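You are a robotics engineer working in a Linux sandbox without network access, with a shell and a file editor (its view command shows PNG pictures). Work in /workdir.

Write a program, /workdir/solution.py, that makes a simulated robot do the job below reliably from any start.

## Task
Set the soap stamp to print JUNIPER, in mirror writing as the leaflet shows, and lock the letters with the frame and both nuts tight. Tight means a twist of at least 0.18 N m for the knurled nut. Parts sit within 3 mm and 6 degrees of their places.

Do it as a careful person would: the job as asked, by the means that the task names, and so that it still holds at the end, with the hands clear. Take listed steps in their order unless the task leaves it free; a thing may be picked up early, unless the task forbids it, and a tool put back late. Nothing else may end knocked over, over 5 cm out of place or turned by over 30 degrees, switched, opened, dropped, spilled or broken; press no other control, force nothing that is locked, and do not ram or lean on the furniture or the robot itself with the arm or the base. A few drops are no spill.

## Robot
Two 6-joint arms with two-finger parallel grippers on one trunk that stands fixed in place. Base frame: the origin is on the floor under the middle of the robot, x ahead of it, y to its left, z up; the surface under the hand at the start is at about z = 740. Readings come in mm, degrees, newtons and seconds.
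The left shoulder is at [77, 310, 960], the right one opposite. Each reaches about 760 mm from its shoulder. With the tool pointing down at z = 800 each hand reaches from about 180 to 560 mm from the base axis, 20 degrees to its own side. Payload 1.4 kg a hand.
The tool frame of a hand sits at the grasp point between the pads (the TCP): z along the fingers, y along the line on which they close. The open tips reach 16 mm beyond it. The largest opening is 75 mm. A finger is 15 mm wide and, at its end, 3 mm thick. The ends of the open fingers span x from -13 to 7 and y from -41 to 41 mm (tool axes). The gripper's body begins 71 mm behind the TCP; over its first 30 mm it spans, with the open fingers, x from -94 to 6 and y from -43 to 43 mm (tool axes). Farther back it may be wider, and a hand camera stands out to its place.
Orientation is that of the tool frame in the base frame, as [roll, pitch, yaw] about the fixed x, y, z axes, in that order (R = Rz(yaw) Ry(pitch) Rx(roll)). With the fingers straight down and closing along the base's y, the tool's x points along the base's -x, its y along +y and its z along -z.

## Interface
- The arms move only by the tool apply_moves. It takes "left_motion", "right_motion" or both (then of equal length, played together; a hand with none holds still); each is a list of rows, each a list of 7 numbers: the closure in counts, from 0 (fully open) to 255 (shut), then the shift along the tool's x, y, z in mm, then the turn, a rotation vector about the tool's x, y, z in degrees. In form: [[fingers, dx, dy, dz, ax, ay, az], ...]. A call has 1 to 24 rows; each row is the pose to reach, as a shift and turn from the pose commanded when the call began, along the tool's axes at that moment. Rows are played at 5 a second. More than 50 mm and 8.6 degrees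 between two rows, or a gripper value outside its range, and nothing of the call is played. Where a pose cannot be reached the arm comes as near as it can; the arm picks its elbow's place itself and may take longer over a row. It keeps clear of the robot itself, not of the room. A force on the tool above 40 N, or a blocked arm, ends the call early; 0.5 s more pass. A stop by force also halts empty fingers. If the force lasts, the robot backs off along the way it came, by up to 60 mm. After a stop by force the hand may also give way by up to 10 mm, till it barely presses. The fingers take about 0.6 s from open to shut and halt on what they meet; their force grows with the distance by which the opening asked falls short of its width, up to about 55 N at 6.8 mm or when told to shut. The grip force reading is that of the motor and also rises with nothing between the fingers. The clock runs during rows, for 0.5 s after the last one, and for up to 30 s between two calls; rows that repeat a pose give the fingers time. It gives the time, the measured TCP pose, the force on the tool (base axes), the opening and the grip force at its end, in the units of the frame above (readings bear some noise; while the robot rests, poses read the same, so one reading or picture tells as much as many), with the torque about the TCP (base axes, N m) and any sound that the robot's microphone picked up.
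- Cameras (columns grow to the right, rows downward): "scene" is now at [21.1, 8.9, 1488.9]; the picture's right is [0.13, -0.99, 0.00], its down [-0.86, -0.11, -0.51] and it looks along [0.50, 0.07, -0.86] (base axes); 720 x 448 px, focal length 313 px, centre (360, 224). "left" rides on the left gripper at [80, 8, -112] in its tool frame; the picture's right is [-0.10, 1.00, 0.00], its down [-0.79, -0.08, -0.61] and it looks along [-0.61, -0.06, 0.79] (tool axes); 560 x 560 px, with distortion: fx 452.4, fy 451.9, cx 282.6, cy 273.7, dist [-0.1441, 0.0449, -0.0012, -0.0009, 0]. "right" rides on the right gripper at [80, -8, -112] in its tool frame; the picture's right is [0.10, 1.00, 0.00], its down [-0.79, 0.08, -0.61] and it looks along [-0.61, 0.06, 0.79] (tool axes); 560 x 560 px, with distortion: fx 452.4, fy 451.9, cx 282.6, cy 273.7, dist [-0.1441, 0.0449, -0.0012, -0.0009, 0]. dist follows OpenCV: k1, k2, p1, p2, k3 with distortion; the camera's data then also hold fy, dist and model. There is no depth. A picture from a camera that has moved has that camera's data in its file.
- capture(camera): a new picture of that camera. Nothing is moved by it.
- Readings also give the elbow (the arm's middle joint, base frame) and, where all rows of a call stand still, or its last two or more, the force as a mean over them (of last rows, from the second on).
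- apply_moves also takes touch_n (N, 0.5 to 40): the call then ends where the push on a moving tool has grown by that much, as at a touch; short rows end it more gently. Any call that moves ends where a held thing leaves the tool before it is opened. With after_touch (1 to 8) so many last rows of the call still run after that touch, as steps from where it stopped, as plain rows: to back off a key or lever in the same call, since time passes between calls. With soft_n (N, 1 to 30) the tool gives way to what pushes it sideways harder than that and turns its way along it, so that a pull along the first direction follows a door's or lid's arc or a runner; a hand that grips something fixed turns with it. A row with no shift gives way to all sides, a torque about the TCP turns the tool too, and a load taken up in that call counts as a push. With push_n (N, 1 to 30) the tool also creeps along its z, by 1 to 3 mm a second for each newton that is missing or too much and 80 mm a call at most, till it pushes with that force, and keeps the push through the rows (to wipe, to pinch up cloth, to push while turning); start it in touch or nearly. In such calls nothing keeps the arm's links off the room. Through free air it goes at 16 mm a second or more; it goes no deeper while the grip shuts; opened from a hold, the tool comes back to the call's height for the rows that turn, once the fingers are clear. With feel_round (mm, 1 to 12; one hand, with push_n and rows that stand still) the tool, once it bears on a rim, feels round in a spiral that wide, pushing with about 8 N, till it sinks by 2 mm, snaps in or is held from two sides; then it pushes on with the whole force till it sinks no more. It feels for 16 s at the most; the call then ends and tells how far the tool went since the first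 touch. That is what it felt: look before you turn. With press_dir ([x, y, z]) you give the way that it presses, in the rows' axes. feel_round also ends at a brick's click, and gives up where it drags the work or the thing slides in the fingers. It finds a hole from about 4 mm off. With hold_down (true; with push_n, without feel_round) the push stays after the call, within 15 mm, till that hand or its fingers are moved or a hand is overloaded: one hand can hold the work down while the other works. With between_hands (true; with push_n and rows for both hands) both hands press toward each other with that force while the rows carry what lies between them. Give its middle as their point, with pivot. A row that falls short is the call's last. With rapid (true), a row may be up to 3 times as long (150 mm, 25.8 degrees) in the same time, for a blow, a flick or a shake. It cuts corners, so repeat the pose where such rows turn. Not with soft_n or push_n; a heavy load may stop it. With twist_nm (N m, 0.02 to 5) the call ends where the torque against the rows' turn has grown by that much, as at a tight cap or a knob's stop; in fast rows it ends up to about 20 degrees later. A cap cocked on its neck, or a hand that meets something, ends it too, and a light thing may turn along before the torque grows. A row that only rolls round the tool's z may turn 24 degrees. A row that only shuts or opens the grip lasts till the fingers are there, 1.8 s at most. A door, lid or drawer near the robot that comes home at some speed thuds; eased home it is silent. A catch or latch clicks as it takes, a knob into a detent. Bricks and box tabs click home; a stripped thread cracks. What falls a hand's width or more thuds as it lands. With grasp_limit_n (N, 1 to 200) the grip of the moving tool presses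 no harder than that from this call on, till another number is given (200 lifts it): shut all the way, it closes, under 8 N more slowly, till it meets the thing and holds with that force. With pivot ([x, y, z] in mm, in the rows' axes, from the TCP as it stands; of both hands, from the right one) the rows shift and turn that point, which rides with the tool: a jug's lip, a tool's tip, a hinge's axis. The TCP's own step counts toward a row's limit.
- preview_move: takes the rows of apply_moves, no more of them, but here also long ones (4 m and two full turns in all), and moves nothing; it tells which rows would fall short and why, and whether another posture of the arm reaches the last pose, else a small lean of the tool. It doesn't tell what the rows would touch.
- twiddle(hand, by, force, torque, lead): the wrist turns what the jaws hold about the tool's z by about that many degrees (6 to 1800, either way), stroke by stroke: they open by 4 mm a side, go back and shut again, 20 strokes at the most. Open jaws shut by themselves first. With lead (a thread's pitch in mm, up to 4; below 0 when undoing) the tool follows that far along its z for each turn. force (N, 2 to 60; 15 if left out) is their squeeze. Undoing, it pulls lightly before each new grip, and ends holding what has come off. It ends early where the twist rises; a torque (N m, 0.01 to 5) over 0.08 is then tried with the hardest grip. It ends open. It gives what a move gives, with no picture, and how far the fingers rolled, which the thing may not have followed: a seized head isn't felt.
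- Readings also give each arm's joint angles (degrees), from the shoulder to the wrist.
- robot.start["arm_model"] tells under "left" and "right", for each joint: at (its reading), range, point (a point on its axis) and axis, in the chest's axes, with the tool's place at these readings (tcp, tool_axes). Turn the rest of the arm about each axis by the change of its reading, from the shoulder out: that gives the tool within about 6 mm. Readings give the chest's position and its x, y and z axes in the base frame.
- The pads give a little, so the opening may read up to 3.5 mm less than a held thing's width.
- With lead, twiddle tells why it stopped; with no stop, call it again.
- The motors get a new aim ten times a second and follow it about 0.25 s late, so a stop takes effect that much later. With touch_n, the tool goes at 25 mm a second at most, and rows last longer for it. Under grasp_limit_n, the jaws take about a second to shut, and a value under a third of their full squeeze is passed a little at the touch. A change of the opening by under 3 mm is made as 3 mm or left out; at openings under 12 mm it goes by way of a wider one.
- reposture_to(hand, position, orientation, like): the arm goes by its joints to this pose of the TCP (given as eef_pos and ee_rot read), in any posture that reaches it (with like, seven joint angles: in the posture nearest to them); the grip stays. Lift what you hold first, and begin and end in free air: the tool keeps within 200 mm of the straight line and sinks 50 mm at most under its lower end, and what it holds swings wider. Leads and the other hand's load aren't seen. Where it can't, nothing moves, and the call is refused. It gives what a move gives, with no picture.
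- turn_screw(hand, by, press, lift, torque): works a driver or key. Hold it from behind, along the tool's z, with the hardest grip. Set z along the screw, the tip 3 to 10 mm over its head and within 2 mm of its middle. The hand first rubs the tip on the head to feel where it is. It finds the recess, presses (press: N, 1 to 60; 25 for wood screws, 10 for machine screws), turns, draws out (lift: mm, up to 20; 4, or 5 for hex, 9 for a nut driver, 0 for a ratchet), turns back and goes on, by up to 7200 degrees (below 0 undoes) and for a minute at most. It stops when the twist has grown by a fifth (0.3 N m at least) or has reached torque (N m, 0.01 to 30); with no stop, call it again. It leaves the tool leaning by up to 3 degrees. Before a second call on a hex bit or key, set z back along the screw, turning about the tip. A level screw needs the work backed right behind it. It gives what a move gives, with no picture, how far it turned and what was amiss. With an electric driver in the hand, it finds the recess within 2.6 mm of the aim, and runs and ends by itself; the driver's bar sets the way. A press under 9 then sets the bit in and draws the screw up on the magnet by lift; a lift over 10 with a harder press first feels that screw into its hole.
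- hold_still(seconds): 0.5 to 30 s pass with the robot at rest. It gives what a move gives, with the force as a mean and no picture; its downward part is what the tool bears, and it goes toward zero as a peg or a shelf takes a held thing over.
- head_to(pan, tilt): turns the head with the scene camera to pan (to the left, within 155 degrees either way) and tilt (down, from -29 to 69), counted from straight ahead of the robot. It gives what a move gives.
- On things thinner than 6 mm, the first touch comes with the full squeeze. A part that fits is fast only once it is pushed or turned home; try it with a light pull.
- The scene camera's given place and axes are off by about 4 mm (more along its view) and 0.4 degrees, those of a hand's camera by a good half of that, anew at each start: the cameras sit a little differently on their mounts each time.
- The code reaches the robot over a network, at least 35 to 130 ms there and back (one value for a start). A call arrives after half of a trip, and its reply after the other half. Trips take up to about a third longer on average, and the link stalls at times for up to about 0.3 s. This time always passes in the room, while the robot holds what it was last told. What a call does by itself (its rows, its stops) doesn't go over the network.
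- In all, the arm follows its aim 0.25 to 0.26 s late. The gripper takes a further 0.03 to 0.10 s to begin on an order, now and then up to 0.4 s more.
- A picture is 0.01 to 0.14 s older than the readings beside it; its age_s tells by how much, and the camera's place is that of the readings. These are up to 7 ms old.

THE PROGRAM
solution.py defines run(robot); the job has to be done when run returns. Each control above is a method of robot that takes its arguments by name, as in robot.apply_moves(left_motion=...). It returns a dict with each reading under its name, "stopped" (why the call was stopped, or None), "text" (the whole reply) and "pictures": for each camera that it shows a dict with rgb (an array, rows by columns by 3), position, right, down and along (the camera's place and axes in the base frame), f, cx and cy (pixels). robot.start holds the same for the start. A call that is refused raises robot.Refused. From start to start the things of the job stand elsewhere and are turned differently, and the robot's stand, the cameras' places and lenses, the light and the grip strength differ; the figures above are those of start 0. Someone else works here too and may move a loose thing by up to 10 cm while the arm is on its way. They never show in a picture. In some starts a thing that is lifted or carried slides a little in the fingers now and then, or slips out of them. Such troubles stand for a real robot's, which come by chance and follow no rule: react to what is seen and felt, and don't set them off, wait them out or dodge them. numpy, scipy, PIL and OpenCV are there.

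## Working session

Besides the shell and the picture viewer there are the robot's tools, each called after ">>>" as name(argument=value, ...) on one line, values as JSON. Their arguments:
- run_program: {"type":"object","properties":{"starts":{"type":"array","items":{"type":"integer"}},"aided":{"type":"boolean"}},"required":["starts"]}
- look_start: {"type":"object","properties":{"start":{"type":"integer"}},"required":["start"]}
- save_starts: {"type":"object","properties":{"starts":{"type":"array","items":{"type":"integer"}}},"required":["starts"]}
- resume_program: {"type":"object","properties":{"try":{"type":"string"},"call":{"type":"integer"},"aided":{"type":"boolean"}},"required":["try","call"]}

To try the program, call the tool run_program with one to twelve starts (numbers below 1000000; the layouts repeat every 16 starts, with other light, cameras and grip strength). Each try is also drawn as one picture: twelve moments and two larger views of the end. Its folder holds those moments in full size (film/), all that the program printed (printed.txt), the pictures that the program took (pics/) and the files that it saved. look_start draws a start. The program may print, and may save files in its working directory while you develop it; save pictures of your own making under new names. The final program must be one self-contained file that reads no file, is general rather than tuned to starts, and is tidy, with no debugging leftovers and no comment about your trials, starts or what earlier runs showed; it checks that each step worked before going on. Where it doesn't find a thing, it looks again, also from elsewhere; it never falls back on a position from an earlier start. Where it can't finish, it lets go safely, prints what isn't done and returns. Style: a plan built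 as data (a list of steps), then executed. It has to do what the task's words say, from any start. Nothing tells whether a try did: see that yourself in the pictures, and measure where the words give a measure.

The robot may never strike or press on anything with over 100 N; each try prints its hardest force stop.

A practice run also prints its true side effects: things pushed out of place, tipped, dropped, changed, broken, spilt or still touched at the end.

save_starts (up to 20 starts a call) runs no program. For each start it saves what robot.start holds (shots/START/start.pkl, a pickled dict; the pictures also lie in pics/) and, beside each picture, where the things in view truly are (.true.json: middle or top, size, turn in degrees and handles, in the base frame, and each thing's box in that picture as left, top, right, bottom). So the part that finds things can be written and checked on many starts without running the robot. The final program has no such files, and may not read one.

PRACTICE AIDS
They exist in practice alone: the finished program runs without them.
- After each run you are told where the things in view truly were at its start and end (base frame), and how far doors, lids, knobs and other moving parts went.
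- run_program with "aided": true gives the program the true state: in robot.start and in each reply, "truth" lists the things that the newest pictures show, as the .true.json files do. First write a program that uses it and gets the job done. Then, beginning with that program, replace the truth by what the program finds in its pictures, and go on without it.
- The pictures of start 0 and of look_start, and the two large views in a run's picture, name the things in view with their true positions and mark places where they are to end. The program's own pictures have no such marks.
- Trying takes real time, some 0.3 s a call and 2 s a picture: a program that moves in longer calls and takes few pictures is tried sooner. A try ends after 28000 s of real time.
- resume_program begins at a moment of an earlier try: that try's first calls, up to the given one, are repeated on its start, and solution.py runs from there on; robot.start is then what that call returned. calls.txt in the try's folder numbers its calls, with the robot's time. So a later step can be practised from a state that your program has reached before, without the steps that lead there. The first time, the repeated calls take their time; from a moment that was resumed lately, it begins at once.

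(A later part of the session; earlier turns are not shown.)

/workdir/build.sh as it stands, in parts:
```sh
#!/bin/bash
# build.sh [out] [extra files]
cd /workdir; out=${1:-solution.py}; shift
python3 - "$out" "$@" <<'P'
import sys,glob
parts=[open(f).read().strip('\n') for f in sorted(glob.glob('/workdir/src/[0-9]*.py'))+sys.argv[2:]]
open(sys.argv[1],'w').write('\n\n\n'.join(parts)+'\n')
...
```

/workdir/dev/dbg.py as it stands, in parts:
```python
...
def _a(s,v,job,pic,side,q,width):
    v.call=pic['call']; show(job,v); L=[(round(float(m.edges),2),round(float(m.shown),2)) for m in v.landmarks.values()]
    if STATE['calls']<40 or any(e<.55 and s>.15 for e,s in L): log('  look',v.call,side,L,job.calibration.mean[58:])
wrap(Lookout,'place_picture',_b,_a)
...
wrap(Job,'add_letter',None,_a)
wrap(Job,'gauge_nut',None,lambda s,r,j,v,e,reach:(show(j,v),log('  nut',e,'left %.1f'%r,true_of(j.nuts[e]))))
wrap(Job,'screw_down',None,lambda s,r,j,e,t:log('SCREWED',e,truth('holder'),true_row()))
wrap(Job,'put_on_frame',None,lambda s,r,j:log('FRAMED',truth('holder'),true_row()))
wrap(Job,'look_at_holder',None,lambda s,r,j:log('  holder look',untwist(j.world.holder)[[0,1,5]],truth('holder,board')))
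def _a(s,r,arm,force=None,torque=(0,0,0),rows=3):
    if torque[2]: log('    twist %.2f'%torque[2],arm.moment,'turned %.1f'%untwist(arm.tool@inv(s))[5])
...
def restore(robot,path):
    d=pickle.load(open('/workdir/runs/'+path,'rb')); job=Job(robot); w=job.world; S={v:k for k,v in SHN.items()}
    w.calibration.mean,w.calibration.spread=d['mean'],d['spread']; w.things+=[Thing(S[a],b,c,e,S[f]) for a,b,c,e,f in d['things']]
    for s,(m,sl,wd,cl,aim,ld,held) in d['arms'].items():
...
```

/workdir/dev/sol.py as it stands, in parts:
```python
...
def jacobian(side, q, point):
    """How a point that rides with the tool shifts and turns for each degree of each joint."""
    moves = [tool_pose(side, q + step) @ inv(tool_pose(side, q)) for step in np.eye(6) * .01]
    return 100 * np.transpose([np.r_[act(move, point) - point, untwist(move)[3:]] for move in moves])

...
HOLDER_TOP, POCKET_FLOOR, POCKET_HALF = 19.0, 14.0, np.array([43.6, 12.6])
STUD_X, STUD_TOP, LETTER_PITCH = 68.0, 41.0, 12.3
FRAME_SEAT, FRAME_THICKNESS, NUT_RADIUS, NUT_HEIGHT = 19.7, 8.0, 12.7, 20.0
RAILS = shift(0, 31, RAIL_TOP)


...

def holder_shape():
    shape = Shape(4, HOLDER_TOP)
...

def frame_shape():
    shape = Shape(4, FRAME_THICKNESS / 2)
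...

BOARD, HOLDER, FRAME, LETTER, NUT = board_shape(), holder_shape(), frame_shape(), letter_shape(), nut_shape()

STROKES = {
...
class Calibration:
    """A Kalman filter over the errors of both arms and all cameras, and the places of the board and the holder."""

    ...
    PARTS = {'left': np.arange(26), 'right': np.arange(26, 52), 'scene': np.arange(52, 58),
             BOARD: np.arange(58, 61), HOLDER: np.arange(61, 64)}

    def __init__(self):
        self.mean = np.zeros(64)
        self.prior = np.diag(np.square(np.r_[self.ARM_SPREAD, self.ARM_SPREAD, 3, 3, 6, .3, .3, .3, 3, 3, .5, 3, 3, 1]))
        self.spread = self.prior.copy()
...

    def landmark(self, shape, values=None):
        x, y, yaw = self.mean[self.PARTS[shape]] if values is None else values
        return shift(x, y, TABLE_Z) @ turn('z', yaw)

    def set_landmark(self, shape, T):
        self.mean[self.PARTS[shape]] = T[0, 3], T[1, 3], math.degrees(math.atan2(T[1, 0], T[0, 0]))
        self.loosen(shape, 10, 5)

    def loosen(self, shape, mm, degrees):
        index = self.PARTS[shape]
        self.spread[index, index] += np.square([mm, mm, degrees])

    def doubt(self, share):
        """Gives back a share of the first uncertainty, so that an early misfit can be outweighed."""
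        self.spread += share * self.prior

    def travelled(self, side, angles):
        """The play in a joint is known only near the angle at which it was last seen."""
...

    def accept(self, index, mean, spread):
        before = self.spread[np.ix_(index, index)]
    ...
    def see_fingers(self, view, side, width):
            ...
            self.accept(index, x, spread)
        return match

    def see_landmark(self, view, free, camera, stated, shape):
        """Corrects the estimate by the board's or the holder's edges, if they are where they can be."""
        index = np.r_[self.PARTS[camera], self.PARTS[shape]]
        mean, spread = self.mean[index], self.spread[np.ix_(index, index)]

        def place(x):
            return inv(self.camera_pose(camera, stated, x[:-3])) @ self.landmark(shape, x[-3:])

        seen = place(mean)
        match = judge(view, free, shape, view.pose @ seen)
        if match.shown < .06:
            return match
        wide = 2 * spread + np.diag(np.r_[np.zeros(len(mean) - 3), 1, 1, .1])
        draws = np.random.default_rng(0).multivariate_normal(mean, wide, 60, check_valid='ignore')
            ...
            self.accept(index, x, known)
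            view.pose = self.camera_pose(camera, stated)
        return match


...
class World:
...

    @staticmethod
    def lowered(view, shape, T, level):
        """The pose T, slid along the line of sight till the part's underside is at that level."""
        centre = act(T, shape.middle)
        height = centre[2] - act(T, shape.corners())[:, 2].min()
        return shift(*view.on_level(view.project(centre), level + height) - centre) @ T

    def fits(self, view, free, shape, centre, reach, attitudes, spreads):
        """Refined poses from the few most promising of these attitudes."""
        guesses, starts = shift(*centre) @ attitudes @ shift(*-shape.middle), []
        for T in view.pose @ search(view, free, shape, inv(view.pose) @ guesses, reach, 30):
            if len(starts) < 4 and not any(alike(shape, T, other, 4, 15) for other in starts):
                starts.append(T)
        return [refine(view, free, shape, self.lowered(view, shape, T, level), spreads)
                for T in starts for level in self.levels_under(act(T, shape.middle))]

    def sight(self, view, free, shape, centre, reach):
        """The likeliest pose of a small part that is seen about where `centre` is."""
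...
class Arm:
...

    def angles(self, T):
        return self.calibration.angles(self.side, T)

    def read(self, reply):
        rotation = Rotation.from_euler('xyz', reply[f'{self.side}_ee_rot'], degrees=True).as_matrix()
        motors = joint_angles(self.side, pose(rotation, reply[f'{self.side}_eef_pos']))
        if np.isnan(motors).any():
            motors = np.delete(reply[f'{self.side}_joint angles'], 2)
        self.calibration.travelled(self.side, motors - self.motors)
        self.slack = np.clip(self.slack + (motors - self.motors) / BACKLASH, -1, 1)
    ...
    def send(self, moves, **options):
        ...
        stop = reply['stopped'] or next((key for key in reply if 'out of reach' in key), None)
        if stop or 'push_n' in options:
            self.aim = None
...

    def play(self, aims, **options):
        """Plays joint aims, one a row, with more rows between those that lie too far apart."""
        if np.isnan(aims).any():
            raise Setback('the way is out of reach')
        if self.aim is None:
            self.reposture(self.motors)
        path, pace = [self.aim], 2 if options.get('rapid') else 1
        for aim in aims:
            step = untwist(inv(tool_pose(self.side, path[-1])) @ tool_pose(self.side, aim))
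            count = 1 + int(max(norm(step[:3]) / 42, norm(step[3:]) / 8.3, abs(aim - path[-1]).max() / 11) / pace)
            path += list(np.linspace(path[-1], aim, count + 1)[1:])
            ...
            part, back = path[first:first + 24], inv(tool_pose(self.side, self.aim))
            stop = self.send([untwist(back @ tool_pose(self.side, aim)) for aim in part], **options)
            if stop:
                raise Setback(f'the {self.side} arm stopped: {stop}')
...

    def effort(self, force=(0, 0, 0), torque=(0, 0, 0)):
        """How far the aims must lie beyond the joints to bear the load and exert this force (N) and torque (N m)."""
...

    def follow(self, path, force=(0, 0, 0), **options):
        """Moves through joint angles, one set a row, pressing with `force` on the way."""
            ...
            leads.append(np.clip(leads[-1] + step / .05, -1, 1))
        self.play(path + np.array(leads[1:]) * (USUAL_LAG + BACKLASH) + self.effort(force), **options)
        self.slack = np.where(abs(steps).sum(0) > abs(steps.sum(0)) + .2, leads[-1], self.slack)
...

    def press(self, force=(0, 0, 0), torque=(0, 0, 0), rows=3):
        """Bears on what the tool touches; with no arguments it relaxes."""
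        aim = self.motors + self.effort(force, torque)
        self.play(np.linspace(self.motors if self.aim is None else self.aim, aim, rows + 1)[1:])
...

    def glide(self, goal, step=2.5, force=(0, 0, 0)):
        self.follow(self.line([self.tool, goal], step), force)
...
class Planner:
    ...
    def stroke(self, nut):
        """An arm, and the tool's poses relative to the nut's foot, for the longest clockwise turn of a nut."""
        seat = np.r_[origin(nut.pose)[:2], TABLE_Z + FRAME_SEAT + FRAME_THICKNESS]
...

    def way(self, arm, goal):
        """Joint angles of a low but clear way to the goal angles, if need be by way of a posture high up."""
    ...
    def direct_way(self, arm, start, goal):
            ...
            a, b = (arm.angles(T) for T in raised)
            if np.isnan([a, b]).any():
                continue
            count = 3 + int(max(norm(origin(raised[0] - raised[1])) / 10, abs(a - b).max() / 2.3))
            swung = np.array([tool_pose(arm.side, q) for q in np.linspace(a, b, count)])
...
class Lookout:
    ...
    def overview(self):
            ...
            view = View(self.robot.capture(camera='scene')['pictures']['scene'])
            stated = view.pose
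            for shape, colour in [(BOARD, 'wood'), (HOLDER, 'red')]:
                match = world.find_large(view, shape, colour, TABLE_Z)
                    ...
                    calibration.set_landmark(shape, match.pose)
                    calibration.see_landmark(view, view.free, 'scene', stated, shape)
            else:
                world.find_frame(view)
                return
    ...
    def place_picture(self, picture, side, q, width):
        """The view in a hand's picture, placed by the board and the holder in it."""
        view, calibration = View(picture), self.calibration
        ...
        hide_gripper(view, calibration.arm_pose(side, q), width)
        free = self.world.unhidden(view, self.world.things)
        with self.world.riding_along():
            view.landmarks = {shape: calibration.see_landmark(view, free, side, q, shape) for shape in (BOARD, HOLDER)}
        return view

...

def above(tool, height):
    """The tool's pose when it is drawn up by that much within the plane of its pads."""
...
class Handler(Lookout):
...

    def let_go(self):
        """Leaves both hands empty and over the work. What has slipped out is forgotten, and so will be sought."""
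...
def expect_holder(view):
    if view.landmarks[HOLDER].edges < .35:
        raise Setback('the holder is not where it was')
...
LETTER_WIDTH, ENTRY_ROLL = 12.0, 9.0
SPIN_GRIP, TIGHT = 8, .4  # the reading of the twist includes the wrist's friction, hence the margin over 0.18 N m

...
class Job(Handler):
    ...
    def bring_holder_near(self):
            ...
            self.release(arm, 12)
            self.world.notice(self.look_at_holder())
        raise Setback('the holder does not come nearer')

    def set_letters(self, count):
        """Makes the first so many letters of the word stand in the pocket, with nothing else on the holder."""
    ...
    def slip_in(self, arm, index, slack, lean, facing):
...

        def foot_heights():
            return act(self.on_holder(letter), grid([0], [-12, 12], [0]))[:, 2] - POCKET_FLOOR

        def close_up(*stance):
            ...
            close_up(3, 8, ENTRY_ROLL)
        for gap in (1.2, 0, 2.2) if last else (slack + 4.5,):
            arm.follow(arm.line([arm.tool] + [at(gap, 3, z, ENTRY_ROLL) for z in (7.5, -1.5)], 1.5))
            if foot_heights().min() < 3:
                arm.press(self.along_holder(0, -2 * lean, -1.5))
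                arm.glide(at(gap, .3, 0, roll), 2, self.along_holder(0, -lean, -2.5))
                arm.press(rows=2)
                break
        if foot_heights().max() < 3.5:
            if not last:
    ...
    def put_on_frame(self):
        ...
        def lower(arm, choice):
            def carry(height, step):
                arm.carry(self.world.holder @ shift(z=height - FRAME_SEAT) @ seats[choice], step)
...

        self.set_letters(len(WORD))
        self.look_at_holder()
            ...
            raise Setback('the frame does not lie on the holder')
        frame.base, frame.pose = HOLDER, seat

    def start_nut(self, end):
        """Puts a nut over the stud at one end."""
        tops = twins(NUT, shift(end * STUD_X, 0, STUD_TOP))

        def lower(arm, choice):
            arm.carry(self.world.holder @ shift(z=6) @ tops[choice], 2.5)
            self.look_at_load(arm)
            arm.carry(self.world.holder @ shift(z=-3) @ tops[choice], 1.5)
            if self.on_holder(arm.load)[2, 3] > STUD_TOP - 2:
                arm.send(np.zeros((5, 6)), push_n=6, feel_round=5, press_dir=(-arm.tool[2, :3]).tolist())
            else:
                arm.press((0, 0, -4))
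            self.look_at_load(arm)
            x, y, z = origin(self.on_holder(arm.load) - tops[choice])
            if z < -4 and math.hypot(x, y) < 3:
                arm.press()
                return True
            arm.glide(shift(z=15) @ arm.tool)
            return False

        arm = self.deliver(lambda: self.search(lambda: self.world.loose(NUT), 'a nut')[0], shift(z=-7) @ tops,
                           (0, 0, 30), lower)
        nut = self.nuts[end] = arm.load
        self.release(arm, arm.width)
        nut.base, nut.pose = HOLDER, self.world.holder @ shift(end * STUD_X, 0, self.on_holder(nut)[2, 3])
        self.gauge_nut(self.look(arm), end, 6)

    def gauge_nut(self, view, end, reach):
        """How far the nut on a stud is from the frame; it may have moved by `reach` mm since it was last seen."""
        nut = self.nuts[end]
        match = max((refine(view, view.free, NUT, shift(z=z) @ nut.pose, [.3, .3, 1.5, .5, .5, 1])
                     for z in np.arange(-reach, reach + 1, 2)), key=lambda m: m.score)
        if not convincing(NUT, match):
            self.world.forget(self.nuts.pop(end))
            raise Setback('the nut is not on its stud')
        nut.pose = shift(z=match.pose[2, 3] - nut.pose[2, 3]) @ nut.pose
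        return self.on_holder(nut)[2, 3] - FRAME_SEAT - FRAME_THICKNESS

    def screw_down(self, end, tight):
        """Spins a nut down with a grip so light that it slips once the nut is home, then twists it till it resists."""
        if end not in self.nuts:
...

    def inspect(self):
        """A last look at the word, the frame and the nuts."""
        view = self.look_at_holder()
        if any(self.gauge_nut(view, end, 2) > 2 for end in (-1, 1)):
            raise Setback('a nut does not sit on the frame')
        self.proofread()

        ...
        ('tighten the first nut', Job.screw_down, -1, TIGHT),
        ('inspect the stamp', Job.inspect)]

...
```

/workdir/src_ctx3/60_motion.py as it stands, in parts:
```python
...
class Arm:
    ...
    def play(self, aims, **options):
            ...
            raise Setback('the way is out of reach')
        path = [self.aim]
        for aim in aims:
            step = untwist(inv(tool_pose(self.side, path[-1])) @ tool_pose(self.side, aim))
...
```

```bash
cd /workdir/dev; cat > t_x.py <<'E'
from rv import *
for run,a,b in [('022_start4',440,504),('022_start4',236,254),('022_start171',30,62)]:
  for c in calls(run):
    if a<=c<=b:
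        w,v,d=load(run,c,False); side=d['side']; q=d['shot'][2]; T0=d['tool']; H0=w.holder
        w,v,d=load(run,c); tr={t['name']:t for t in d['truth']}
        print(run[9:],c,q.round(),'B %.2f %.2f H %.2f %.2f'%tuple(x for m in v.landmarks.values() for x in(m.edges,m.shown)),'tool',origin(d['tool']-T0).round(1),'hold',origin(w.holder-H0)[:2].round(1),(w.calibration.mean[61:63]-w.calibration.mean[58:60]).round(1))
E
python3 t_x.py
```

```text
4 450 [-1. 62. 54. 70. 96. 88.] B 0.61 0.10 H 0.86 0.17 tool [ 0.3 -0.4  0.6] hold [-0.  0.] [125.5  73.4]
4 466 [-0. 62. 53. 70. 96. 88.] B 0.61 0.10 H 0.90 0.17 tool [ 0.2 -0.4  0.7] hold [-0.  0.] [125.5  73.4]
4 475 [39. 47. 83. 56. 89. 37.] B 0.87 0.32 H 0.77 0.02 tool [-0.1  0.3  0. ] hold [ 0. -0.] [125.4  73.4]
4 480 [  22.   60.   50.   75.   89. -105.] B 0.67 0.34 H 0.77 0.23 tool [-0.3  0.1 -0.3] hold [-0. -0.] [125.4  73.4]
4 482 [  22.   61.   51.   73.   87. -106.] B 0.61 0.33 H 0.79 0.28 tool [ 0.6 -0.  -0.1] hold [-0. -0.] [125.4  73.4]
4 485 [  21.   60.   57.   68.   86. -107.] B 0.65 0.29 H 0.75 0.23 tool [ 0.7 -0.6  1.1] hold [-0.  0.] [125.4  73.4]
4 490 [  21.   59.   54.   72.   86. -107.] B 0.64 0.35 H 0.80 0.23 tool [-0.8  0.1 -0.1] hold [0. 0.] [125.4  73.4]
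4 495 [15. 64. 41. 79. 96. 88.] B 0.66 0.18 H 0.75 0.45 tool [-0.4  0.4 -0.8] hold [-0. -0.] [125.5  73.4]
4 503 [16. 65. 45. 73. 96. 89.] B 0.04 0.19 H 0.34 0.39 tool [0. 0. 0.] hold [0. 0.] [125.5  73.4]
4 236 [ 1. 62. 57. 65. 90. 83.] B 0.49 0.13 H 0.87 0.35 tool [0.1 0.  0.2] hold [-0.  0.] [125.5  73.3]
4 239 [ 1. 60. 56. 69. 90. 83.] B 0.61 0.13 H 0.83 0.36 tool [-0.3  0.1 -0.3] hold [ 0. -0.] [125.5  73.3]
4 242 [ 5. 57. 44. 75. 94. 26.] B 0.13 0.03 H 0.76 0.63 tool [-0.7 -0.6 -0.1] hold [ 0. -0.] [125.5  73.3]
4 247 [ 29.  50.  76.  57.  89. -63.] B 0.82 0.26 H 0.69 0.12 tool [ 0.5 -0.1  0.6] hold [-0.  0.] [125.5  73.3]
4 253 [ 2. 61. 51. 74. 89. 85.] B 0.67 0.15 H 0.08 0.21 tool [-1.7 -0.3 -0.7] hold [ 0. -0.] [125.5  73.3]
171 34 [ 14.  42.  85.  53.  88. -73.] B 0.52 0.23 H 0.91 0.12 tool [-0.1  0.  -0.1] hold [ 0. -0.] [121.7  22.5]
171 36 [ 14.  43.  85.  51.  88. -73.] B 0.65 0.21 H 0.79 0.23 tool [-0.3  0.4 -0.4] hold [ 0.1 -0. ] [121.7  22.5]
171 38 [ 14.  44.  86.  49.  88. -72.] B 0.64 0.21 H 0.83 0.23 tool [-0.1 -0.2 -0.1] hold [ 0. -0.] [121.8  22.5]
171 41 [ 14.  42.  85.  53.  88. -73.] B 0.54 0.22 H 0.90 0.13 tool [-0. -0. -0.] hold [-0.  0.] [121.8  22.5]
171 43 [ 14.  43.  86.  51.  88. -73.] B 0.60 0.21 H 0.82 0.22 tool [-0.1  0.1 -0. ] hold [ 0. -0.] [121.8  22.5]
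171 45 [ 14.  44.  87.  49.  88. -72.] B 0.59 0.21 H 0.73 0.29 tool [-0.2  0.2 -0.1] hold [ 0. -0.] [121.8  22.5]
171 47 [ 14.  45.  87.  47.  88. -73.] B 0.56 0.20 H 0.65 0.28 tool [ 0.2 -0.   0. ] hold [-0.  0.] [121.8  22.5]
171 49 [ 14.  47.  87.  46.  88. -73.] B 0.63 0.19 H 0.66 0.30 tool [-0.2  0.   0.1] hold [-0.  0.] [121.8  22.5]
171 52 [ 14.  43.  85.  52.  88. -73.] B 0.66 0.20 H 0.87 0.46 tool [ 0.4  0.1 -0.2] hold [ 0. -0.] [121.8  22.5]
171 56 [ 39.  48.  80.  52.  87. -19.] B 0.88 0.18 H 0.75 0.01 tool [-0.5  0.1  0. ] hold [-0. -0.] [121.8  22.6]
171 61 [  5.  45.  76.  57.  88. -36.] B 0.73 0.20 H 0.17 0.44 tool [-3.   0.1 -1.1] hold [0.1 0. ] [121.7  22.5]
```

```bash
cd /workdir/dev; cat > t_x.py <<'E'
from rv import *
ims=[]
for run,c in [('022_start4',253),('022_start171',61)]:
    w,v,d=load(run,c,False); pic,side,q,width=d['shot']; cal=w.calibration
    v=View(pic); v.pose=cal.camera_pose(side,q); hide_gripper(v,cal.arm_pose(side,q),width); free=w.unhidden(v,w.things)
    items=[(BOARD,w.board),(HOLDER,w.holder)]
    print([judge(v,free,s,T).edges for s,T in items])
    pb=v.on_level(np.array([470,200] if c==253 else [120,150]),745); ph=act(w.holder,(-20,-25,19) if c==253 else (-68,0,30))
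    ims+=[crop(v,pb,60,items,4),crop(v,ph,60,items,4)]
    m=cal.see_landmark(v,free,side,q,HOLDER); print(m.edges,m.score); m=cal.see_landmark(v,free,side,q,BOARD); print(m.edges,m.score,origin(cal.arm_pose(side,q)-d['tool']))
    ims+=[crop(v,ph,60,[],4)]
mont(ims,'/workdir/tmp/m.png',3,False,1)
E
python3 t_x.py
```

```text
[np.float64(0.6900744397067002), np.float64(0.9282619380346923)]
0.9324217392533842 313.9188052990565
0.7059250955338209 287.74202910645744 [ 0.05 -0.11 -0.2 ]
[np.float64(0.5708237155825471), np.float64(0.53201595089423)]
0.615079843803855 439.5970425269647
0.5104992792112706 208.01240241913555 [0.22 0.36 0.14]
```

View /workdir/tmp/m.png

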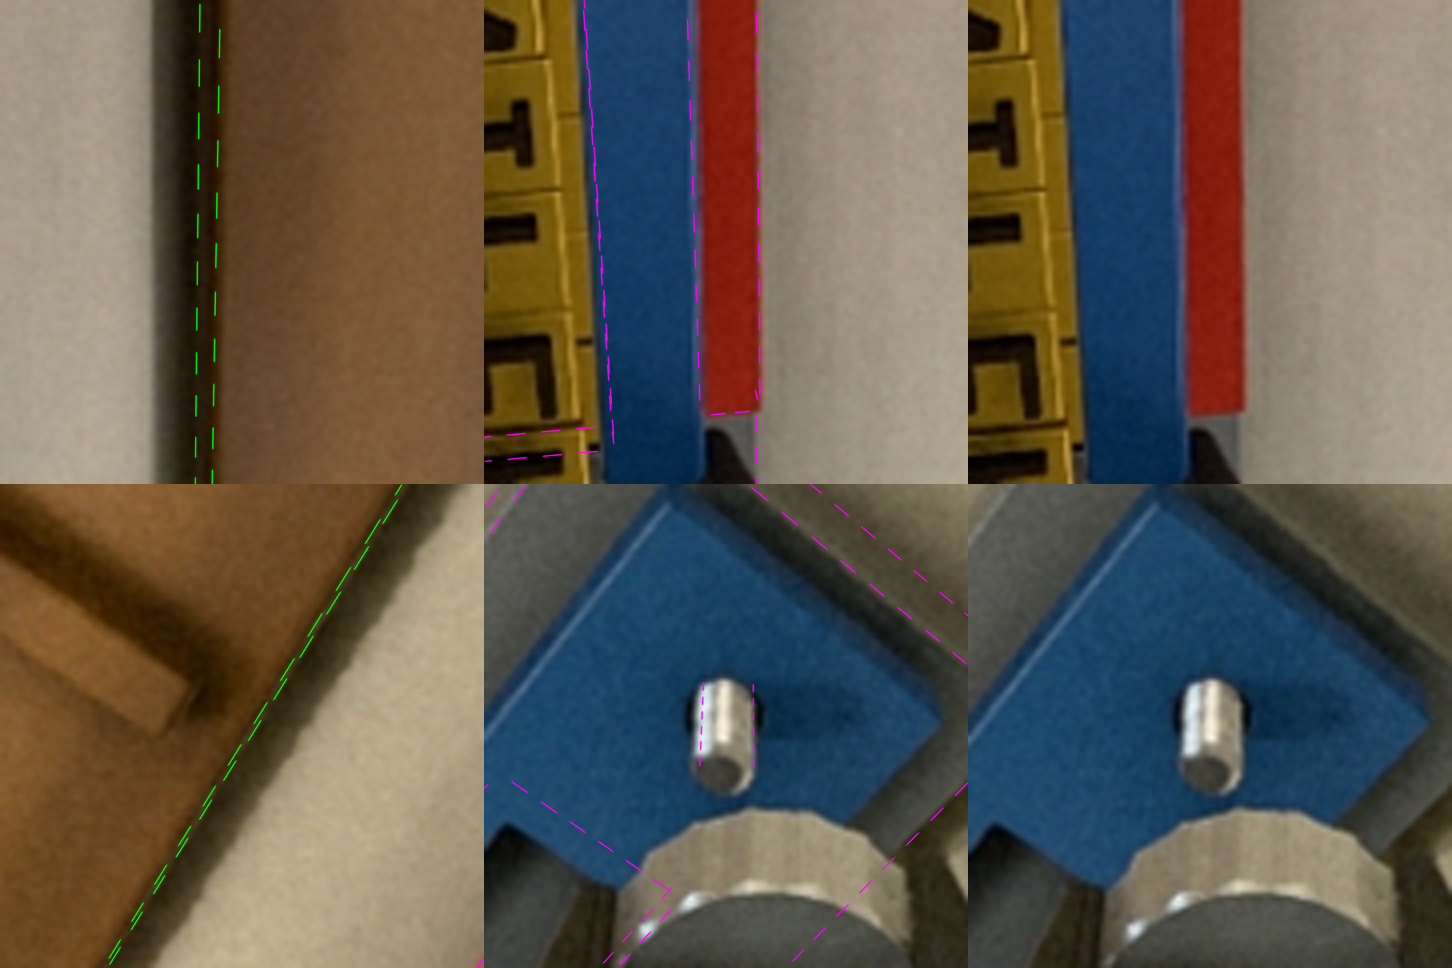

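```bash
cd /workdir/dev; cat both.sh; cat > t_x.py <<'E'
from rv import *
import sol
rec=[]
_acc=Calibration.accept
def acc(s,index,mean,spread):
    d=mean-s.mean[index]; rec.append((len(index),index[-1],d@np.linalg.solve(s.spread[np.ix_(index,index)],d))); _acc(s,index,mean,spread)
Calibration.accept=acc
out=[]
for run in [['022_start4','022_start171','022_start163'],['022_start11','022_start6','022_start165']][int(sys.argv[1])]:
  for c in calls(run)[8:]:
        w,v,d=load(run,c,False); T0=d['tool']; rec.clear()
        w,v,d=load(run,c); chi={k:x for _,k,x in rec}; B,H=v.landmarks.values()
        out.append((int(run[9:]),c,chi.get(25,chi.get(51,-1)),chi.get(60,-1),B.edges,B.shown,chi.get(63,-1),H.edges,H.shown,norm(origin(d['tool']-T0))))
np.save(f'../tmp/chi{sys.argv[1]}.npy',out)
E
time ./both.sh t_x.py; python3 - <<'E'
import numpy as np
np.set_printoptions(suppress=True,precision=2,linewidth=170)
a=np.vstack([np.load(f'/workdir/tmp/chi{k}.npy') for k in (0,1)])
for k in (2,3,6,9): x=a[:,k]; print(k,(x>=0).sum(),np.percentile(x[x>=0],[25,50,75,90,95,98]))
print(a[(a[:,[2,3,6]].max(1)>45)])
E
```

```text
#!/bin/bash
cd /workdir; ./build.sh dev/sol.py; cd dev; f=$1; shift
python3 $f 0 "$@" > ../tmp/a.txt 2>&1 & python3 $f 1 "$@" >../tmp/b.txt 2>&1; wait; cat ../tmp/a.txt ../tmp/b.txt
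2 106 [0.01 0.01 0.03 0.05 0.08 0.2 ]
3 402 [0.32 0.85 2.28 4.75 7.3  9.1 ]
6 439 [ 0.62  1.33  3.4   6.64  9.51 13.51]
9 501 [0.31 0.48 0.69 1.   1.26 1.42]
[]
real	1m25.282s
user	2m19.848s
sys	0m2.428s
```

```bash
cd /workdir/dev; cat > t_y.py <<'E'
import numpy as np
np.set_printoptions(suppress=True,precision=2,linewidth=170)
a=np.vstack([np.load(f'/workdir/tmp/chi{k}.npy') for k in (0,1)])
print(a[(a[:,9]>1.5)|(a[:,[3,6]].max(1)>16)|((a[:,7]<.5)&(a[:,8]>.1))][:,[0,1,3,4,5,6,7,8,9]])
E
python3 t_y.py
```

```text
[[  4.    30.     4.77   0.7    0.26  20.45   0.79   0.57   2.26]
 [  4.    40.     1.76   0.66   0.24   8.91   0.82   0.57   1.65]
 [  4.   253.    13.93   0.67   0.15  -1.     0.08   0.21   1.82]
 [  4.   282.     8.61   0.65   0.15  -1.     0.05   0.21   1.27]
 [  4.   503.    -1.     0.04   0.19  -1.     0.34   0.39   0.  ]
 [171.    61.    39.59   0.73   0.2   -1.     0.17   0.44   3.19]
 [171.   100.     0.24   0.74   0.09  22.82   0.67   0.23   0.89]
 [171.   434.     0.31   0.68   0.13  -1.     0.4    0.19   0.17]
 [171.   449.    -1.     0.63   0.04   5.63   0.47   0.46   0.98]
 [163.    72.    -1.     0.47   0.34  19.18   0.53   0.48   1.07]
 [163.   135.     1.81   0.93   0.71  -1.     0.45   0.32   0.39]
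 [ 11.   515.     0.54   0.89   0.18  -1.     0.3    0.32   0.37]
 [ 11.   565.     6.71   0.9    0.4   -1.     0.41   0.34   1.05]
 [ 11.   577.     5.32   0.95   0.81   0.15   0.46   0.22   0.31]
 [ 11.   648.     2.38   0.91   0.58   1.27   0.46   0.27   0.8 ]
 [ 11.   654.     1.25   0.96   0.35   1.8    0.5    0.31   0.58]
 [ 11.   677.     1.     0.89   0.3    0.42   0.47   0.13   0.45]
 [  6.    30.     1.64   0.64   0.21  22.72   0.66   0.69   2.17]
 [  6.   406.     3.96   0.81   0.71   0.83   0.47   0.38   1.01]
 [  6.   408.    17.21   0.92   0.53   4.67   0.81   0.23   1.9 ]
 [165.    43.     0.11   0.64   0.21   2.39   0.47   0.31   0.32]
 [165.    75.    -1.     0.46   0.14  16.35   0.66   0.44   1.49]
 [165.   242.     0.22   0.61   0.07  -1.     0.2    0.14   0.16]
 [165.   251.    -1.     0.22   0.04  -1.     0.09   0.15   0.  ]
 [165.   266.     3.01   0.85   0.08  -1.     0.25   0.14   0.43]
 [165.   269.     0.82   0.82   0.07  -1.     0.21   0.15   0.24]]
```

```bash
cd /workdir; ./e.sh <<'E'
# shapes
between('def holder_shape():','''def frame_shape():''','''def holder_shape(framed):
    shape, deck = Shape(4, HOLDER_TOP), FRAME_TOP if framed else HOLDER_TOP
    shape.box(-85, 85, -28, 28, 0, POCKET_FLOOR).walls(85, 28, *POCKET_HALF, 0, HOLDER_TOP)
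    shape.cage(85, 28, 2.5, HOLDER_TOP - .1)
    shape.patches = [('warmth', np.r_[grid([-40, 40], [-28.4, -22], [HOLDER_TOP + .4]), grid([-40, 40], [-28.4], [6])])]
    shape.edges = shape.edges[(abs(shape.edges[:, :3] - (0, -28, HOLDER_TOP)) > (40, 1, 1)).any(1)]
    shape.rectangle(40, -28.4, -22, HOLDER_TOP + .4)
    for a, b in itertools.pairwise([(-40, HOLDER_TOP), (-40, 6), (40, 6), (40, HOLDER_TOP)]):
        shape.line((a[0], -28.4, a[1]), (b[0], -28.4, b[1]))
    if framed:
        shape.box(-83, 83, -19, 19, 0, deck)
    else:
        shape.cage(*POCKET_HALF, POCKET_FLOOR, HOLDER_TOP)
    for x in (-STUD_X, STUD_X):
        shape.posts.append((x, deck, STUD_TOP, 2.9))
        shape.ring(x, STUD_TOP, 2.4)
    shape.paint('red', grid(np.linspace(-38, 38, 20), [-25], [HOLDER_TOP + .4]), (0, 0, 2000))
    return shape


''')
rep('''FRAME_SEAT, FRAME_THICKNESS, NUT_RADIUS, NUT_HEIGHT = 19.7, 8.0, 12.7, 20.0
''','''FRAME_SEAT, FRAME_THICKNESS, NUT_RADIUS, NUT_HEIGHT = 19.7, 8.0, 12.7, 20.0
FRAME_TOP, THREAD_START, THREAD_PITCH = FRAME_SEAT + FRAME_THICKNESS, 33.9, 1.0
''')
rep('STUD_X, STUD_TOP, LETTER_PITCH = 68.0, 41.0, 12.3','STUD_X, STUD_TOP = 68.0, 41.0')
rep('''BOARD, HOLDER, FRAME, LETTER, NUT = board_shape(), holder_shape(), frame_shape(), letter_shape(), nut_shape()
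''','''BOARD, FRAME, LETTER, NUT = board_shape(), frame_shape(), letter_shape(), nut_shape()
HOLDER, FRAMED_HOLDER = holder_shape(False), holder_shape(True)
''')
# calibration
rep('''    """A Kalman filter over the errors of both arms and all cameras, and the places of the board and the holder."""''','''    """A Kalman filter over the errors of both arms and all cameras, and the places of the landmarks.

    These are the board, the holder and, once it lies on the holder, the frame.
    """''')
rep('''HOLDER: np.arange(61, 64)}''','''HOLDER: np.arange(61, 64), FRAMED_HOLDER: np.arange(61, 64),
             FRAME: np.arange(61, 67)}''')
rep('''np.zeros(64)''','np.zeros(67)')
rep('''self.ARM_SPREAD, 3, 3, 6, .3, .3, .3, 3, 3, .5, 3, 3, 1]))''','''self.ARM_SPREAD, (3, 3, 6, .3, .3, .3),
                                             (3, 3, .5), (3, 3, 1), (.5, .5, .3)]))''')
between('''    def landmark(self, shape, values=None):''','''    def doubt(self''','''    def landmark(self, shape, values=None):
        values = self.mean[self.PARTS[shape]] if values is None else values
        T = np.eye(4)
        for (x, y, yaw), z in zip(values.reshape(-1, 3), (TABLE_Z, FRAME_SEAT)):
            T = T @ shift(x, y, z) @ turn('z', yaw)
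        return T

    def set_landmark(self, shape, T):
        self.mean[self.PARTS[shape]] = T[0, 3], T[1, 3], math.degrees(math.atan2(T[1, 0], T[0, 0]))
        self.loosen(shape, 10, 5)

    def loosen(self, shape, mm, degrees):
        index = self.PARTS[shape]
        self.spread[index, index] += np.square([mm, mm, degrees])

''')
between('''    def travelled(self, side, angles):''','''    def accept(self''','''    def fade(self, index, share):
        """Keeps only that share of what is known of these numbers."""
        kept = np.ones(len(self.mean))
        kept[index] = share
        self.mean = self.mean * kept
        self.spread = self.spread * np.outer(kept, kept) + self.prior * (1 - kept ** 2)

    def travelled(self, side, angles):
        """The play in a joint is known only near the angle at which it was last seen."""
        self.fade(self.PARTS[side][self.PLAY], np.exp(-abs(angles) / 15 - .1))

''')
rep('''        """Corrects the estimate by the board's or the holder's edges, if they are where they can be."""
        index = np.r_[self.PARTS[camera], self.PARTS[shape]]
''','''        """Corrects the estimate by a landmark's edges, if they are where they can be."""
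        index, count = np.r_[self.PARTS[camera], self.PARTS[shape]], len(self.PARTS[camera])
        view.pose = self.camera_pose(camera, stated)
''')
rep('''stated, x[:-3])) @ self.landmark(shape, x[-3:])''','''stated, x[:count])) @ self.landmark(shape, x[count:])''')
rep('''            view.pose = self.camera_pose(camera, stated)
        return match
''','''        return match

    def see_landmarks(self, view, free, camera, stated, shapes):
        """A landmark that is misread would hide the next one, so they are tried in both orders."""
        before, outcomes = (self.mean, self.spread), []
        for order in (shapes, shapes[::-1]):
            self.mean, self.spread = before
            for shape in order:
                self.see_landmark(view, free, camera, stated, shape)
            view.pose = self.camera_pose(camera, stated)
            matches = {shape: judge(view, free, shape, self.landmark(shape)) for shape in shapes}
            outcomes.append((sum(match.score for match in matches.values()), matches, view.pose, self.mean, self.spread))
        _, matches, view.pose, self.mean, self.spread = max(outcomes, key=lambda outcome: outcome[0])
        return matches
''')
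rep('''        free = self.world.unhidden(view, self.world.things)
        with self.world.riding_along():
            view.landmarks = {shape: calibration.see_landmark(view, free, side, q, shape) for shape in (BOARD, HOLDER)}
''','''        seated = [frame for frame in self.world.all(FRAME) if frame.base is HOLDER]
        free = self.world.unhidden(view, [thing for thing in self.world.things if thing not in seated])
        calibration.loosen(HOLDER, .08, .04)
        calibration.fade(calibration.PARTS[FRAME][3:], .95)
        with self.world.riding_along():
            shapes = [FRAME, FRAMED_HOLDER, BOARD] if seated else [HOLDER, BOARD]
            view.landmarks = calibration.see_landmarks(view, free, side, q, shapes)
''')
rep('''placed by the board and the holder in it.''','''placed by the landmarks in it.''')
rep('''                    calibration.see_landmark(view, view.free, 'scene', stated, shape)
''','''                    calibration.see_landmark(view, view.free, 'scene', stated, shape)
                view.pose = calibration.camera_pose('scene', stated)
''')
rep('''            stated = view.pose
''','''            stated, view.pose = view.pose, calibration.camera_pose('scene', view.pose)
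''')
rep('''    if view.landmarks[HOLDER].edges < .35:''','''    if all(match.edges < .35 for shape, match in view.landmarks.items() if shape is not BOARD):''')
# motion
rep('''    def angles(self, T):
        return self.calibration.angles(self.side, T)
''','''    def angles(self, T):
        """The angles for the pose T or, if that is too far, for one a little nearer to the shoulder."""
        inward = unit((shoulder(self.side) - origin(T)) * (1, 1, 0))
        for way in range(0, 40, 2):
            q = self.calibration.angles(self.side, shift(*way * inward) @ T)
            if q[2] > JOINT_LOW[2] + 2:
                return q
        raise Setback('the way is out of reach')
''')
rep('''        if np.isnan(aims).any():
            raise Setback('the way is out of reach')
''','')
rep('''    def play(self, aims, **options):''','''    def play(self, aims):''')
rep('''        path, pace = [self.aim], 2 if options.get('rapid') else 1
''','''        path = [self.aim]
''')
rep('''.max() / 11) / pace)''','''.max() / 11))''')
rep(''' for aim in part], **options)''',''' for aim in part])''')
rep('''force=(0, 0, 0), **options):''','''force=(0, 0, 0)):''')
rep('''self.effort(force), **options)''','''self.effort(force))''')
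rep('''        if stop or 'push_n' in options:''','''        if stop:''')
rep('''            if np.isnan([a, b]).any():
                continue
''','')
between('''    def effort(self, force''','''    def follow(self''','''    def effort(self, force):
        """How far the aims must lie beyond the joints to bear the load and exert this force (N)."""
        force = np.add(force, (0, 0, WEIGHT[self.load.shape] if self.load else 0))
        pinch = act(tool_pose(self.side, self.q), PINCH)
        return np.degrees(force / 1000 @ jacobian(self.side, self.q, pinch)) / STIFFNESS - DROOP

''')
rep('''    def press(self, force=(0, 0, 0), torque=(0, 0, 0), rows=3):''','''    def press(self, force=(0, 0, 0), rows=3):''')
rep('self.effort(force, torque)','self.effort(force)')
rep('''    """How a point that rides with the tool shifts and turns for each degree of each joint."""''','''    """How a point that rides with the tool shifts for each degree of each joint."""''')
rep('''np.transpose([np.r_[act(move, point) - point, untwist(move)[3:]] for move in moves])''','''(act(np.array(moves), point) - point).T''')
# planner
between('''        """An arm, and the tool's poses relative to the nut's foot, for the longest''','''    def way(self''','''        """An arm, and the tool's poses relative to the nut's foot, for a long and easy clockwise turn of a nut."""
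        seat = np.r_[origin(nut.pose)[:2], TABLE_Z + FRAME_TOP]
        tools, costs = self.costs_around(seat + (0, 0, 16.5), 2 * NUT_RADIUS, nut)
        options = []
        for side, count in itertools.product(SIDES, (7, 13, 19, 25)):
            gains = sliding_window_view(4 - costs[side] - (180 - tilt_of(tools)) / 30, count, 1).sum(2)
            tilt, first = np.unravel_index(gains.argmax(), gains.shape)
            options.append((gains.max(), side, shift(*-seat) @ tools[tilt, first:first + count]))
        gain, side, grasps = max(options, key=lambda option: option[0])
        if np.isinf(gain):
            raise Setback('the nut is out of reach')
        return side, grasps

''')
# handler
rep('''    def let_go(self):''','''    @staticmethod
    def dip(arm, goal, top, depth):
        """Lowers the held thing from `top` above a pose toward `depth` below it; True once it has passed that pose.

        Where it lands on a rim, it is lifted and lowered again, aimed off by what it missed, and then round about.
        """
        aside = np.zeros(3)
        for probe in PROBES:
            arm.follow(arm.line([arm.tool] + [shift(*aside + probe + (0, 0, z)) @ goal @ inv(arm.held)
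                                              for z in (top, -depth)], 1.5))
            miss = origin(arm.load.pose - goal)
            if miss[2] < 0:
                return True
            aside = np.clip(aside - .6 * (miss - probe) * (1, 1, 0), -3, 3)
        return False

    def let_go(self):''')
rep('''def above(tool, height):''','''PROBES = turn('z', np.arange(9) * 137.5)[:, :3, 0] * np.c_[[0, 0, 0, .8, .9, 1, 1.2, 1.4, 1.6]]


def above(tool, height):''')
# job
rep('''        for gap in (1.2, 0, 2.2) if last else (slack + 4.5,):
            arm.follow(arm.line([arm.tool] + [at(gap, 3, z, ENTRY_ROLL) for z in (7.5, -1.5)], 1.5))
            if foot_heights().min() < 3:
                arm.press(self.along_holder(0, -2 * lean, -1.5))
                arm.glide(at(gap, .3, 0, roll), 2, self.along_holder(0, -lean, -2.5))
                arm.press(rows=2)
                break
''','''        gap = 1.2 if last else slack + 4.5
        if self.dip(arm, at(gap, 3, 3, ENTRY_ROLL) @ arm.held, 5, 4.5):
            arm.press(self.along_holder(0, -2 * lean, -1.5))
            arm.glide(at(gap, .3, 0, roll), 2, self.along_holder(0, -lean, -2.5))
            arm.press(rows=2)
''')
rep('''        def foot_heights():
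            return act(self.on_holder(letter), grid([0], [-12, 12], [0]))[:, 2] - POCKET_FLOOR
''','''        def seated():
            return act(self.on_holder(letter), grid([0], [-12, 12], [0]))[:, 2].max() < POCKET_FLOOR + 3.5
''')
rep('foot_heights().max() < 3.5','seated()',2)
between('''            def carry(height, step):''','''        self.set_letters(len(WORD))''','''            arm.carry(self.world.holder @ shift(z=28) @ seats[choice])
            self.look_at_load(arm)
            seat = self.world.holder @ seats[choice]
            if self.dip(arm, shift(z=18) @ seat, 8, 4) and self.dip(arm, shift(z=11) @ seat, 7, 4):
                arm.carry(shift(z=-2) @ seat, 1.5)
                self.look_at_load(arm)
                if alike(FRAME, arm.load.pose, self.world.holder @ seats[choice], 3.5, 4):
                    return True
            arm.carry(shift(z=32) @ seat, 2)
            return False

''')
rep('''        frame.base, frame.pose = HOLDER, seat
''','''        frame.base, frame.pose = HOLDER, seat
        self.look(arm)
''')
between('''    def start_nut(self, end):''','''    def inspect(self):''','''    def start_nut(self, end):
        """Puts a nut over the stud at one end, down to where the thread begins."""
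        goals = twins(NUT, shift(end * STUD_X, 0, THREAD_START))

        def lower(arm, choice):
            arm.carry(self.world.holder @ shift(z=22) @ goals[choice])
            self.look_at_load(arm)
            if self.dip(arm, self.world.holder @ shift(z=3.5) @ goals[choice], 7.5, 5.5):
                arm.press((0, 0, -4))
                self.look_at_load(arm)
                if alike(NUT, self.on_holder(arm.load), goals[choice], 4, 12):
                    arm.press()
                    return True
            arm.glide(shift(z=18) @ arm.tool)
            return False

        arm = self.deliver(lambda: self.search(lambda: self.world.loose(NUT), 'a nut')[0], goals, (0, 0, 32), lower)
        nut = arm.load
        self.release(arm, arm.width)
        nut.base, nut.pose = HOLDER, self.world.holder @ goals[0]
        self.look(arm)
        if not abs(self.nut_offset(nut)) < 3:
            self.world.forget(nut)
            raise Setback('the nut is not on its stud')
        self.nuts[end] = nut

    def nut_offset(self, nut):
        """How much higher on its stud a nut is seen than it is thought to be; if that is much, by several views."""
        offsets = []
        while True:
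            match = max((refine(self.view, self.view.free, NUT, shift(z=z) @ nut.pose, [.3, .3, 1.5, .5, .5, 1])
                         for z in np.arange(-2, 7, 2)), key=lambda m: m.score)
            offsets.append((match.pose - nut.pose)[2, 3] if convincing(NUT, match) else np.inf)
            if abs(offsets[-1]) < 1.5 or len(offsets) == 3:
                return min(offsets, key=abs)
            self.look_at_holder()

    def over_nut(self, nut):
        """Brings open fingers round a nut. Gives the arm, its angles by how far the nut is turned, and how far it can be."""
        side, grasps = self.planner.stroke(nut)
        arm = self.arms[side]

        def turned(degrees):
            return arm.angles(shift(*origin(nut.pose)) @ turn('z', -degrees) @ grasps[0])

        expect_holder(self.hover(arm, shift(*origin(nut.pose)) @ grasps[0], 2 * NUT_RADIUS))
        arm.glide(shift(*origin(nut.pose)) @ grasps[0])
        return arm, turned, (len(grasps) - 1) * Grasps.STEP

    @staticmethod
    def grip_nut(arm, grip):
        arm.set_fingers(0, grip)
        if abs(arm.width - 2 * NUT_RADIUS) > 4:
            raise Setback('the fingers missed the nut')

    def run_down(self, end):
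        """Spins a nut till it all but touches the frame, which would tip if one nut were home long before the other."""
        nut = self.nuts[end]
        arm, turned, span = self.over_nut(nut)
        while (left := (self.on_holder(nut)[2, 3] - FRAME_TOP - .08) / THREAD_PITCH * 360) > 5:
            arc = np.linspace(0, min(left, span), 2 + int(min(left, span) / 8))
            self.grip_nut(arm, SPIN_GRIP)
            nut.pose = shift(z=-arc[-1] / 360 * THREAD_PITCH) @ nut.pose
            arm.follow([turned(angle) for angle in arc[1:]], (0, 0, -1.5))
            arm.press(rows=1)
            arm.set_fingers(2 * NUT_RADIUS + FINGER_ROOM)
            if left > span + 5:
                arm.follow([turned(angle) for angle in arc[-2::-1]])
        self.release(arm, 2 * NUT_RADIUS)
        self.look(arm)
        self.expect_down(nut)

    def expect_down(self, nut):
        offset = self.nut_offset(nut)
        if offset > 1.5:
            nut.pose = shift(z=offset - 1 if np.isfinite(offset) else 0) @ nut.pose
            raise Setback('the nut is not down on the frame')

    def tighten(self, end, twist_nm):
        """Turns a nut on, a little at a time, till it resists with that twist twice running."""
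        arm, turned, span = self.over_nut(self.nuts[end])
        for _ in range(int(540 / span)):
            self.grip_nut(arm, FULL_GRIP)
            twists = [0, 0]
            for angle in np.arange(TIGHTENING_STEP, span, TIGHTENING_STEP):
                arm.follow([turned(angle)], (0, 0, -1.5))
                twists = [twists[1], arm.moment[2]]
                if min(twists) >= twist_nm or twists[1] > 2 * TIGHT:
                    arm.press()
                    self.release(arm, 2 * NUT_RADIUS)
                    return
            arm.press()
            arm.set_fingers(2 * NUT_RADIUS + FINGER_ROOM)
            arm.follow([turned(angle) for angle in np.arange(span, -1, -Grasps.STEP)])
        raise Setback('the nut does not get tight')

''')
rep('''        view = self.look_at_holder()
        if any(self.gauge_nut(view, end, 2) > 2 for end in (-1, 1)):
            raise Setback('a nut does not sit on the frame')
''','''        self.look_at_holder()
        for nut in self.nuts.values():
            self.expect_down(nut)
''')
rep('''SPIN_GRIP, TIGHT = 8, .4  #''','''SPIN_GRIP, TIGHTENING_STEP = 8, 2.5
TIGHT = .4  #''')
between('''        ('screw down the first nut\'''','''        ('inspect the stamp\'''','''        ('start the first nut', Job.start_nut, -1),
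        ('run the first nut down', Job.run_down, -1),
        ('start the second nut', Job.start_nut, 1),
        ('run the second nut down', Job.run_down, 1),
        ('make the second nut snug', Job.tighten, 1, TIGHT / 2),
        ('tighten the first nut', Job.tighten, -1, TIGHT),
        ('tighten the second nut', Job.tighten, 1, TIGHT),
        ('try the first nut once more', Job.tighten, -1, TIGHT),
''')
E
python3 - <<'E'
import re
s=open('/workdir/dev/dbg.py').read()
i=s.index("wrap(Job,'gauge_nut'"); j=s.index("wrap(Job,'put_on_frame'")
s=s[:i]+'''wrap(Job,'nut_offset',None,lambda s,r,j,n:(show(j,j.view),log('  nut offset %.1f'%r,true_of(n))))
wrap(Job,'run_down',None,lambda s,r,j,e:log('RUN DOWN',e,truth('holder')))
wrap(Job,'tighten',lambda j,e,t:STATE.update(tw=[]),lambda s,r,j,e,t:log('TIGHT',e,len(STATE['tw']),' '.join('%d'%round(100*x) for x in STATE.pop('tw')[-24:-1])))
wrap(Arm,'send',None,lambda s,r,arm,*a,**k:'tw' in STATE and arm.closure==255 and STATE['tw'].append(arm.moment[2]))
'''+s[j:]
i=s.index("def _a(s,r,arm,force=None"); j=s.index("_go=")
s=s[:i]+s[j:]
s=s.replace("job.calibration.mean[58:])","job.calibration.mean[58:64])")
open('/workdir/dev/dbg.py','w').write(s)
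s=open('/workdir/dev/rv.py').read()
s=s.replace("w.calibration.mean,w.calibration.spread=d['mean'],d['spread']","n=len(d['mean']); w.calibration.mean[:n],w.calibration.spread[:n,:n]=d['mean'],d['spread']")
open('/workdir/dev/rv.py','w').write(s)
E
cd dev; cat > t_x.py <<'E'
from rv import *
ims=[]
for run,c in [(4,253),(4,282),(171,61),(165,227),(165,237),(165,255),(165,264),(11,515),(11,565),(163,79),(163,88),(6,374)]:
    w,v,d=load(f'022_start{run}',c,False); T0=d['tool']; t=time.time()
    w,v,d=load(f'022_start{run}',c); print(run,c,[(round(float(m.edges),2),round(float(m.shown),2)) for m in v.landmarks.values()],origin(d['tool']-T0),w.calibration.mean[64:],'%.1f'%(time.time()-t))
    studs=act(w.holder,grid([-68,68],[0],[32])); p=studs[norm(studs-origin(d['tool']),axis=1).argmin()]
    if run!=4: ims.append(crop(v,p,50,[(s,w.calibration.landmark(s)) for s in v.landmarks],3))
mont(ims,'/workdir/tmp/m.png',5,False,1)
E
python3 t_x.py
```

```text
4 253 [(0.93, 0.11), (0.71, 0.15)] [ 0.07 -0.12 -0.17] [0. 0. 0.] 0.6
4 282 [(0.64, 0.2), (0.75, 0.15)] [ 0.37 -0.07  0.  ] [0. 0. 0.] 0.7
171 61 [(0.8, 0.62), (0.62, 0.8), (0.51, 0.2)] [0.18 0.41 0.33] [0.31 0.2  0.06] 0.9
165 227 [(0.81, 0.84), (0.63, 0.81), (0.84, 0.19)] [0.57 1.18 0.28] [1.33 1.02 0.28] 0.9
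165 237 [(0.73, 0.28), (0.68, 0.24), (0.79, 0.07)] [-0.35 -1.31 -0.22] [0.3  1.17 0.06] 0.8
165 255 [(0.78, 0.35), (0.79, 0.3), (0.81, 0.06)] [-0.54 -0.28 -0.01] [0.32 1.25 0.01] 0.8
165 264 [(0.7, 0.27), (0.69, 0.25), (0.83, 0.07)] [-0.06 -0.64 -0.04] [0.35 1.12 0.17] 0.8
11 515 [(0.53, 0.28), (0.17, 0.49), (0.88, 0.18)] [-0.13  0.76  0.5 ] [ 1.05 -1.95 -0.45] 0.9
11 565 [(0.52, 0.19), (0.43, 0.63), (0.9, 0.4)] [-0.88  0.16 -0.55] [0. 0. 0.] 0.8
163 79 [(0.76, 0.45), (0.63, 0.7), (0.58, 0.37)] [-0.28 -0.53  0.04] [ 0.26 -0.34 -0.09] 0.9
163 88 [(0.75, 0.46), (0.63, 0.69), (0.54, 0.37)] [-0.78 -0.49 -0.2 ] [ 0.25 -0.33 -0.13] 1.0
6 374 [(0.79, 0.3), (0.8, 0.41), (0.63, 0.25)] [0.57 0.25 0.28] [-0.43 -0.38  0.52] 0.8
```

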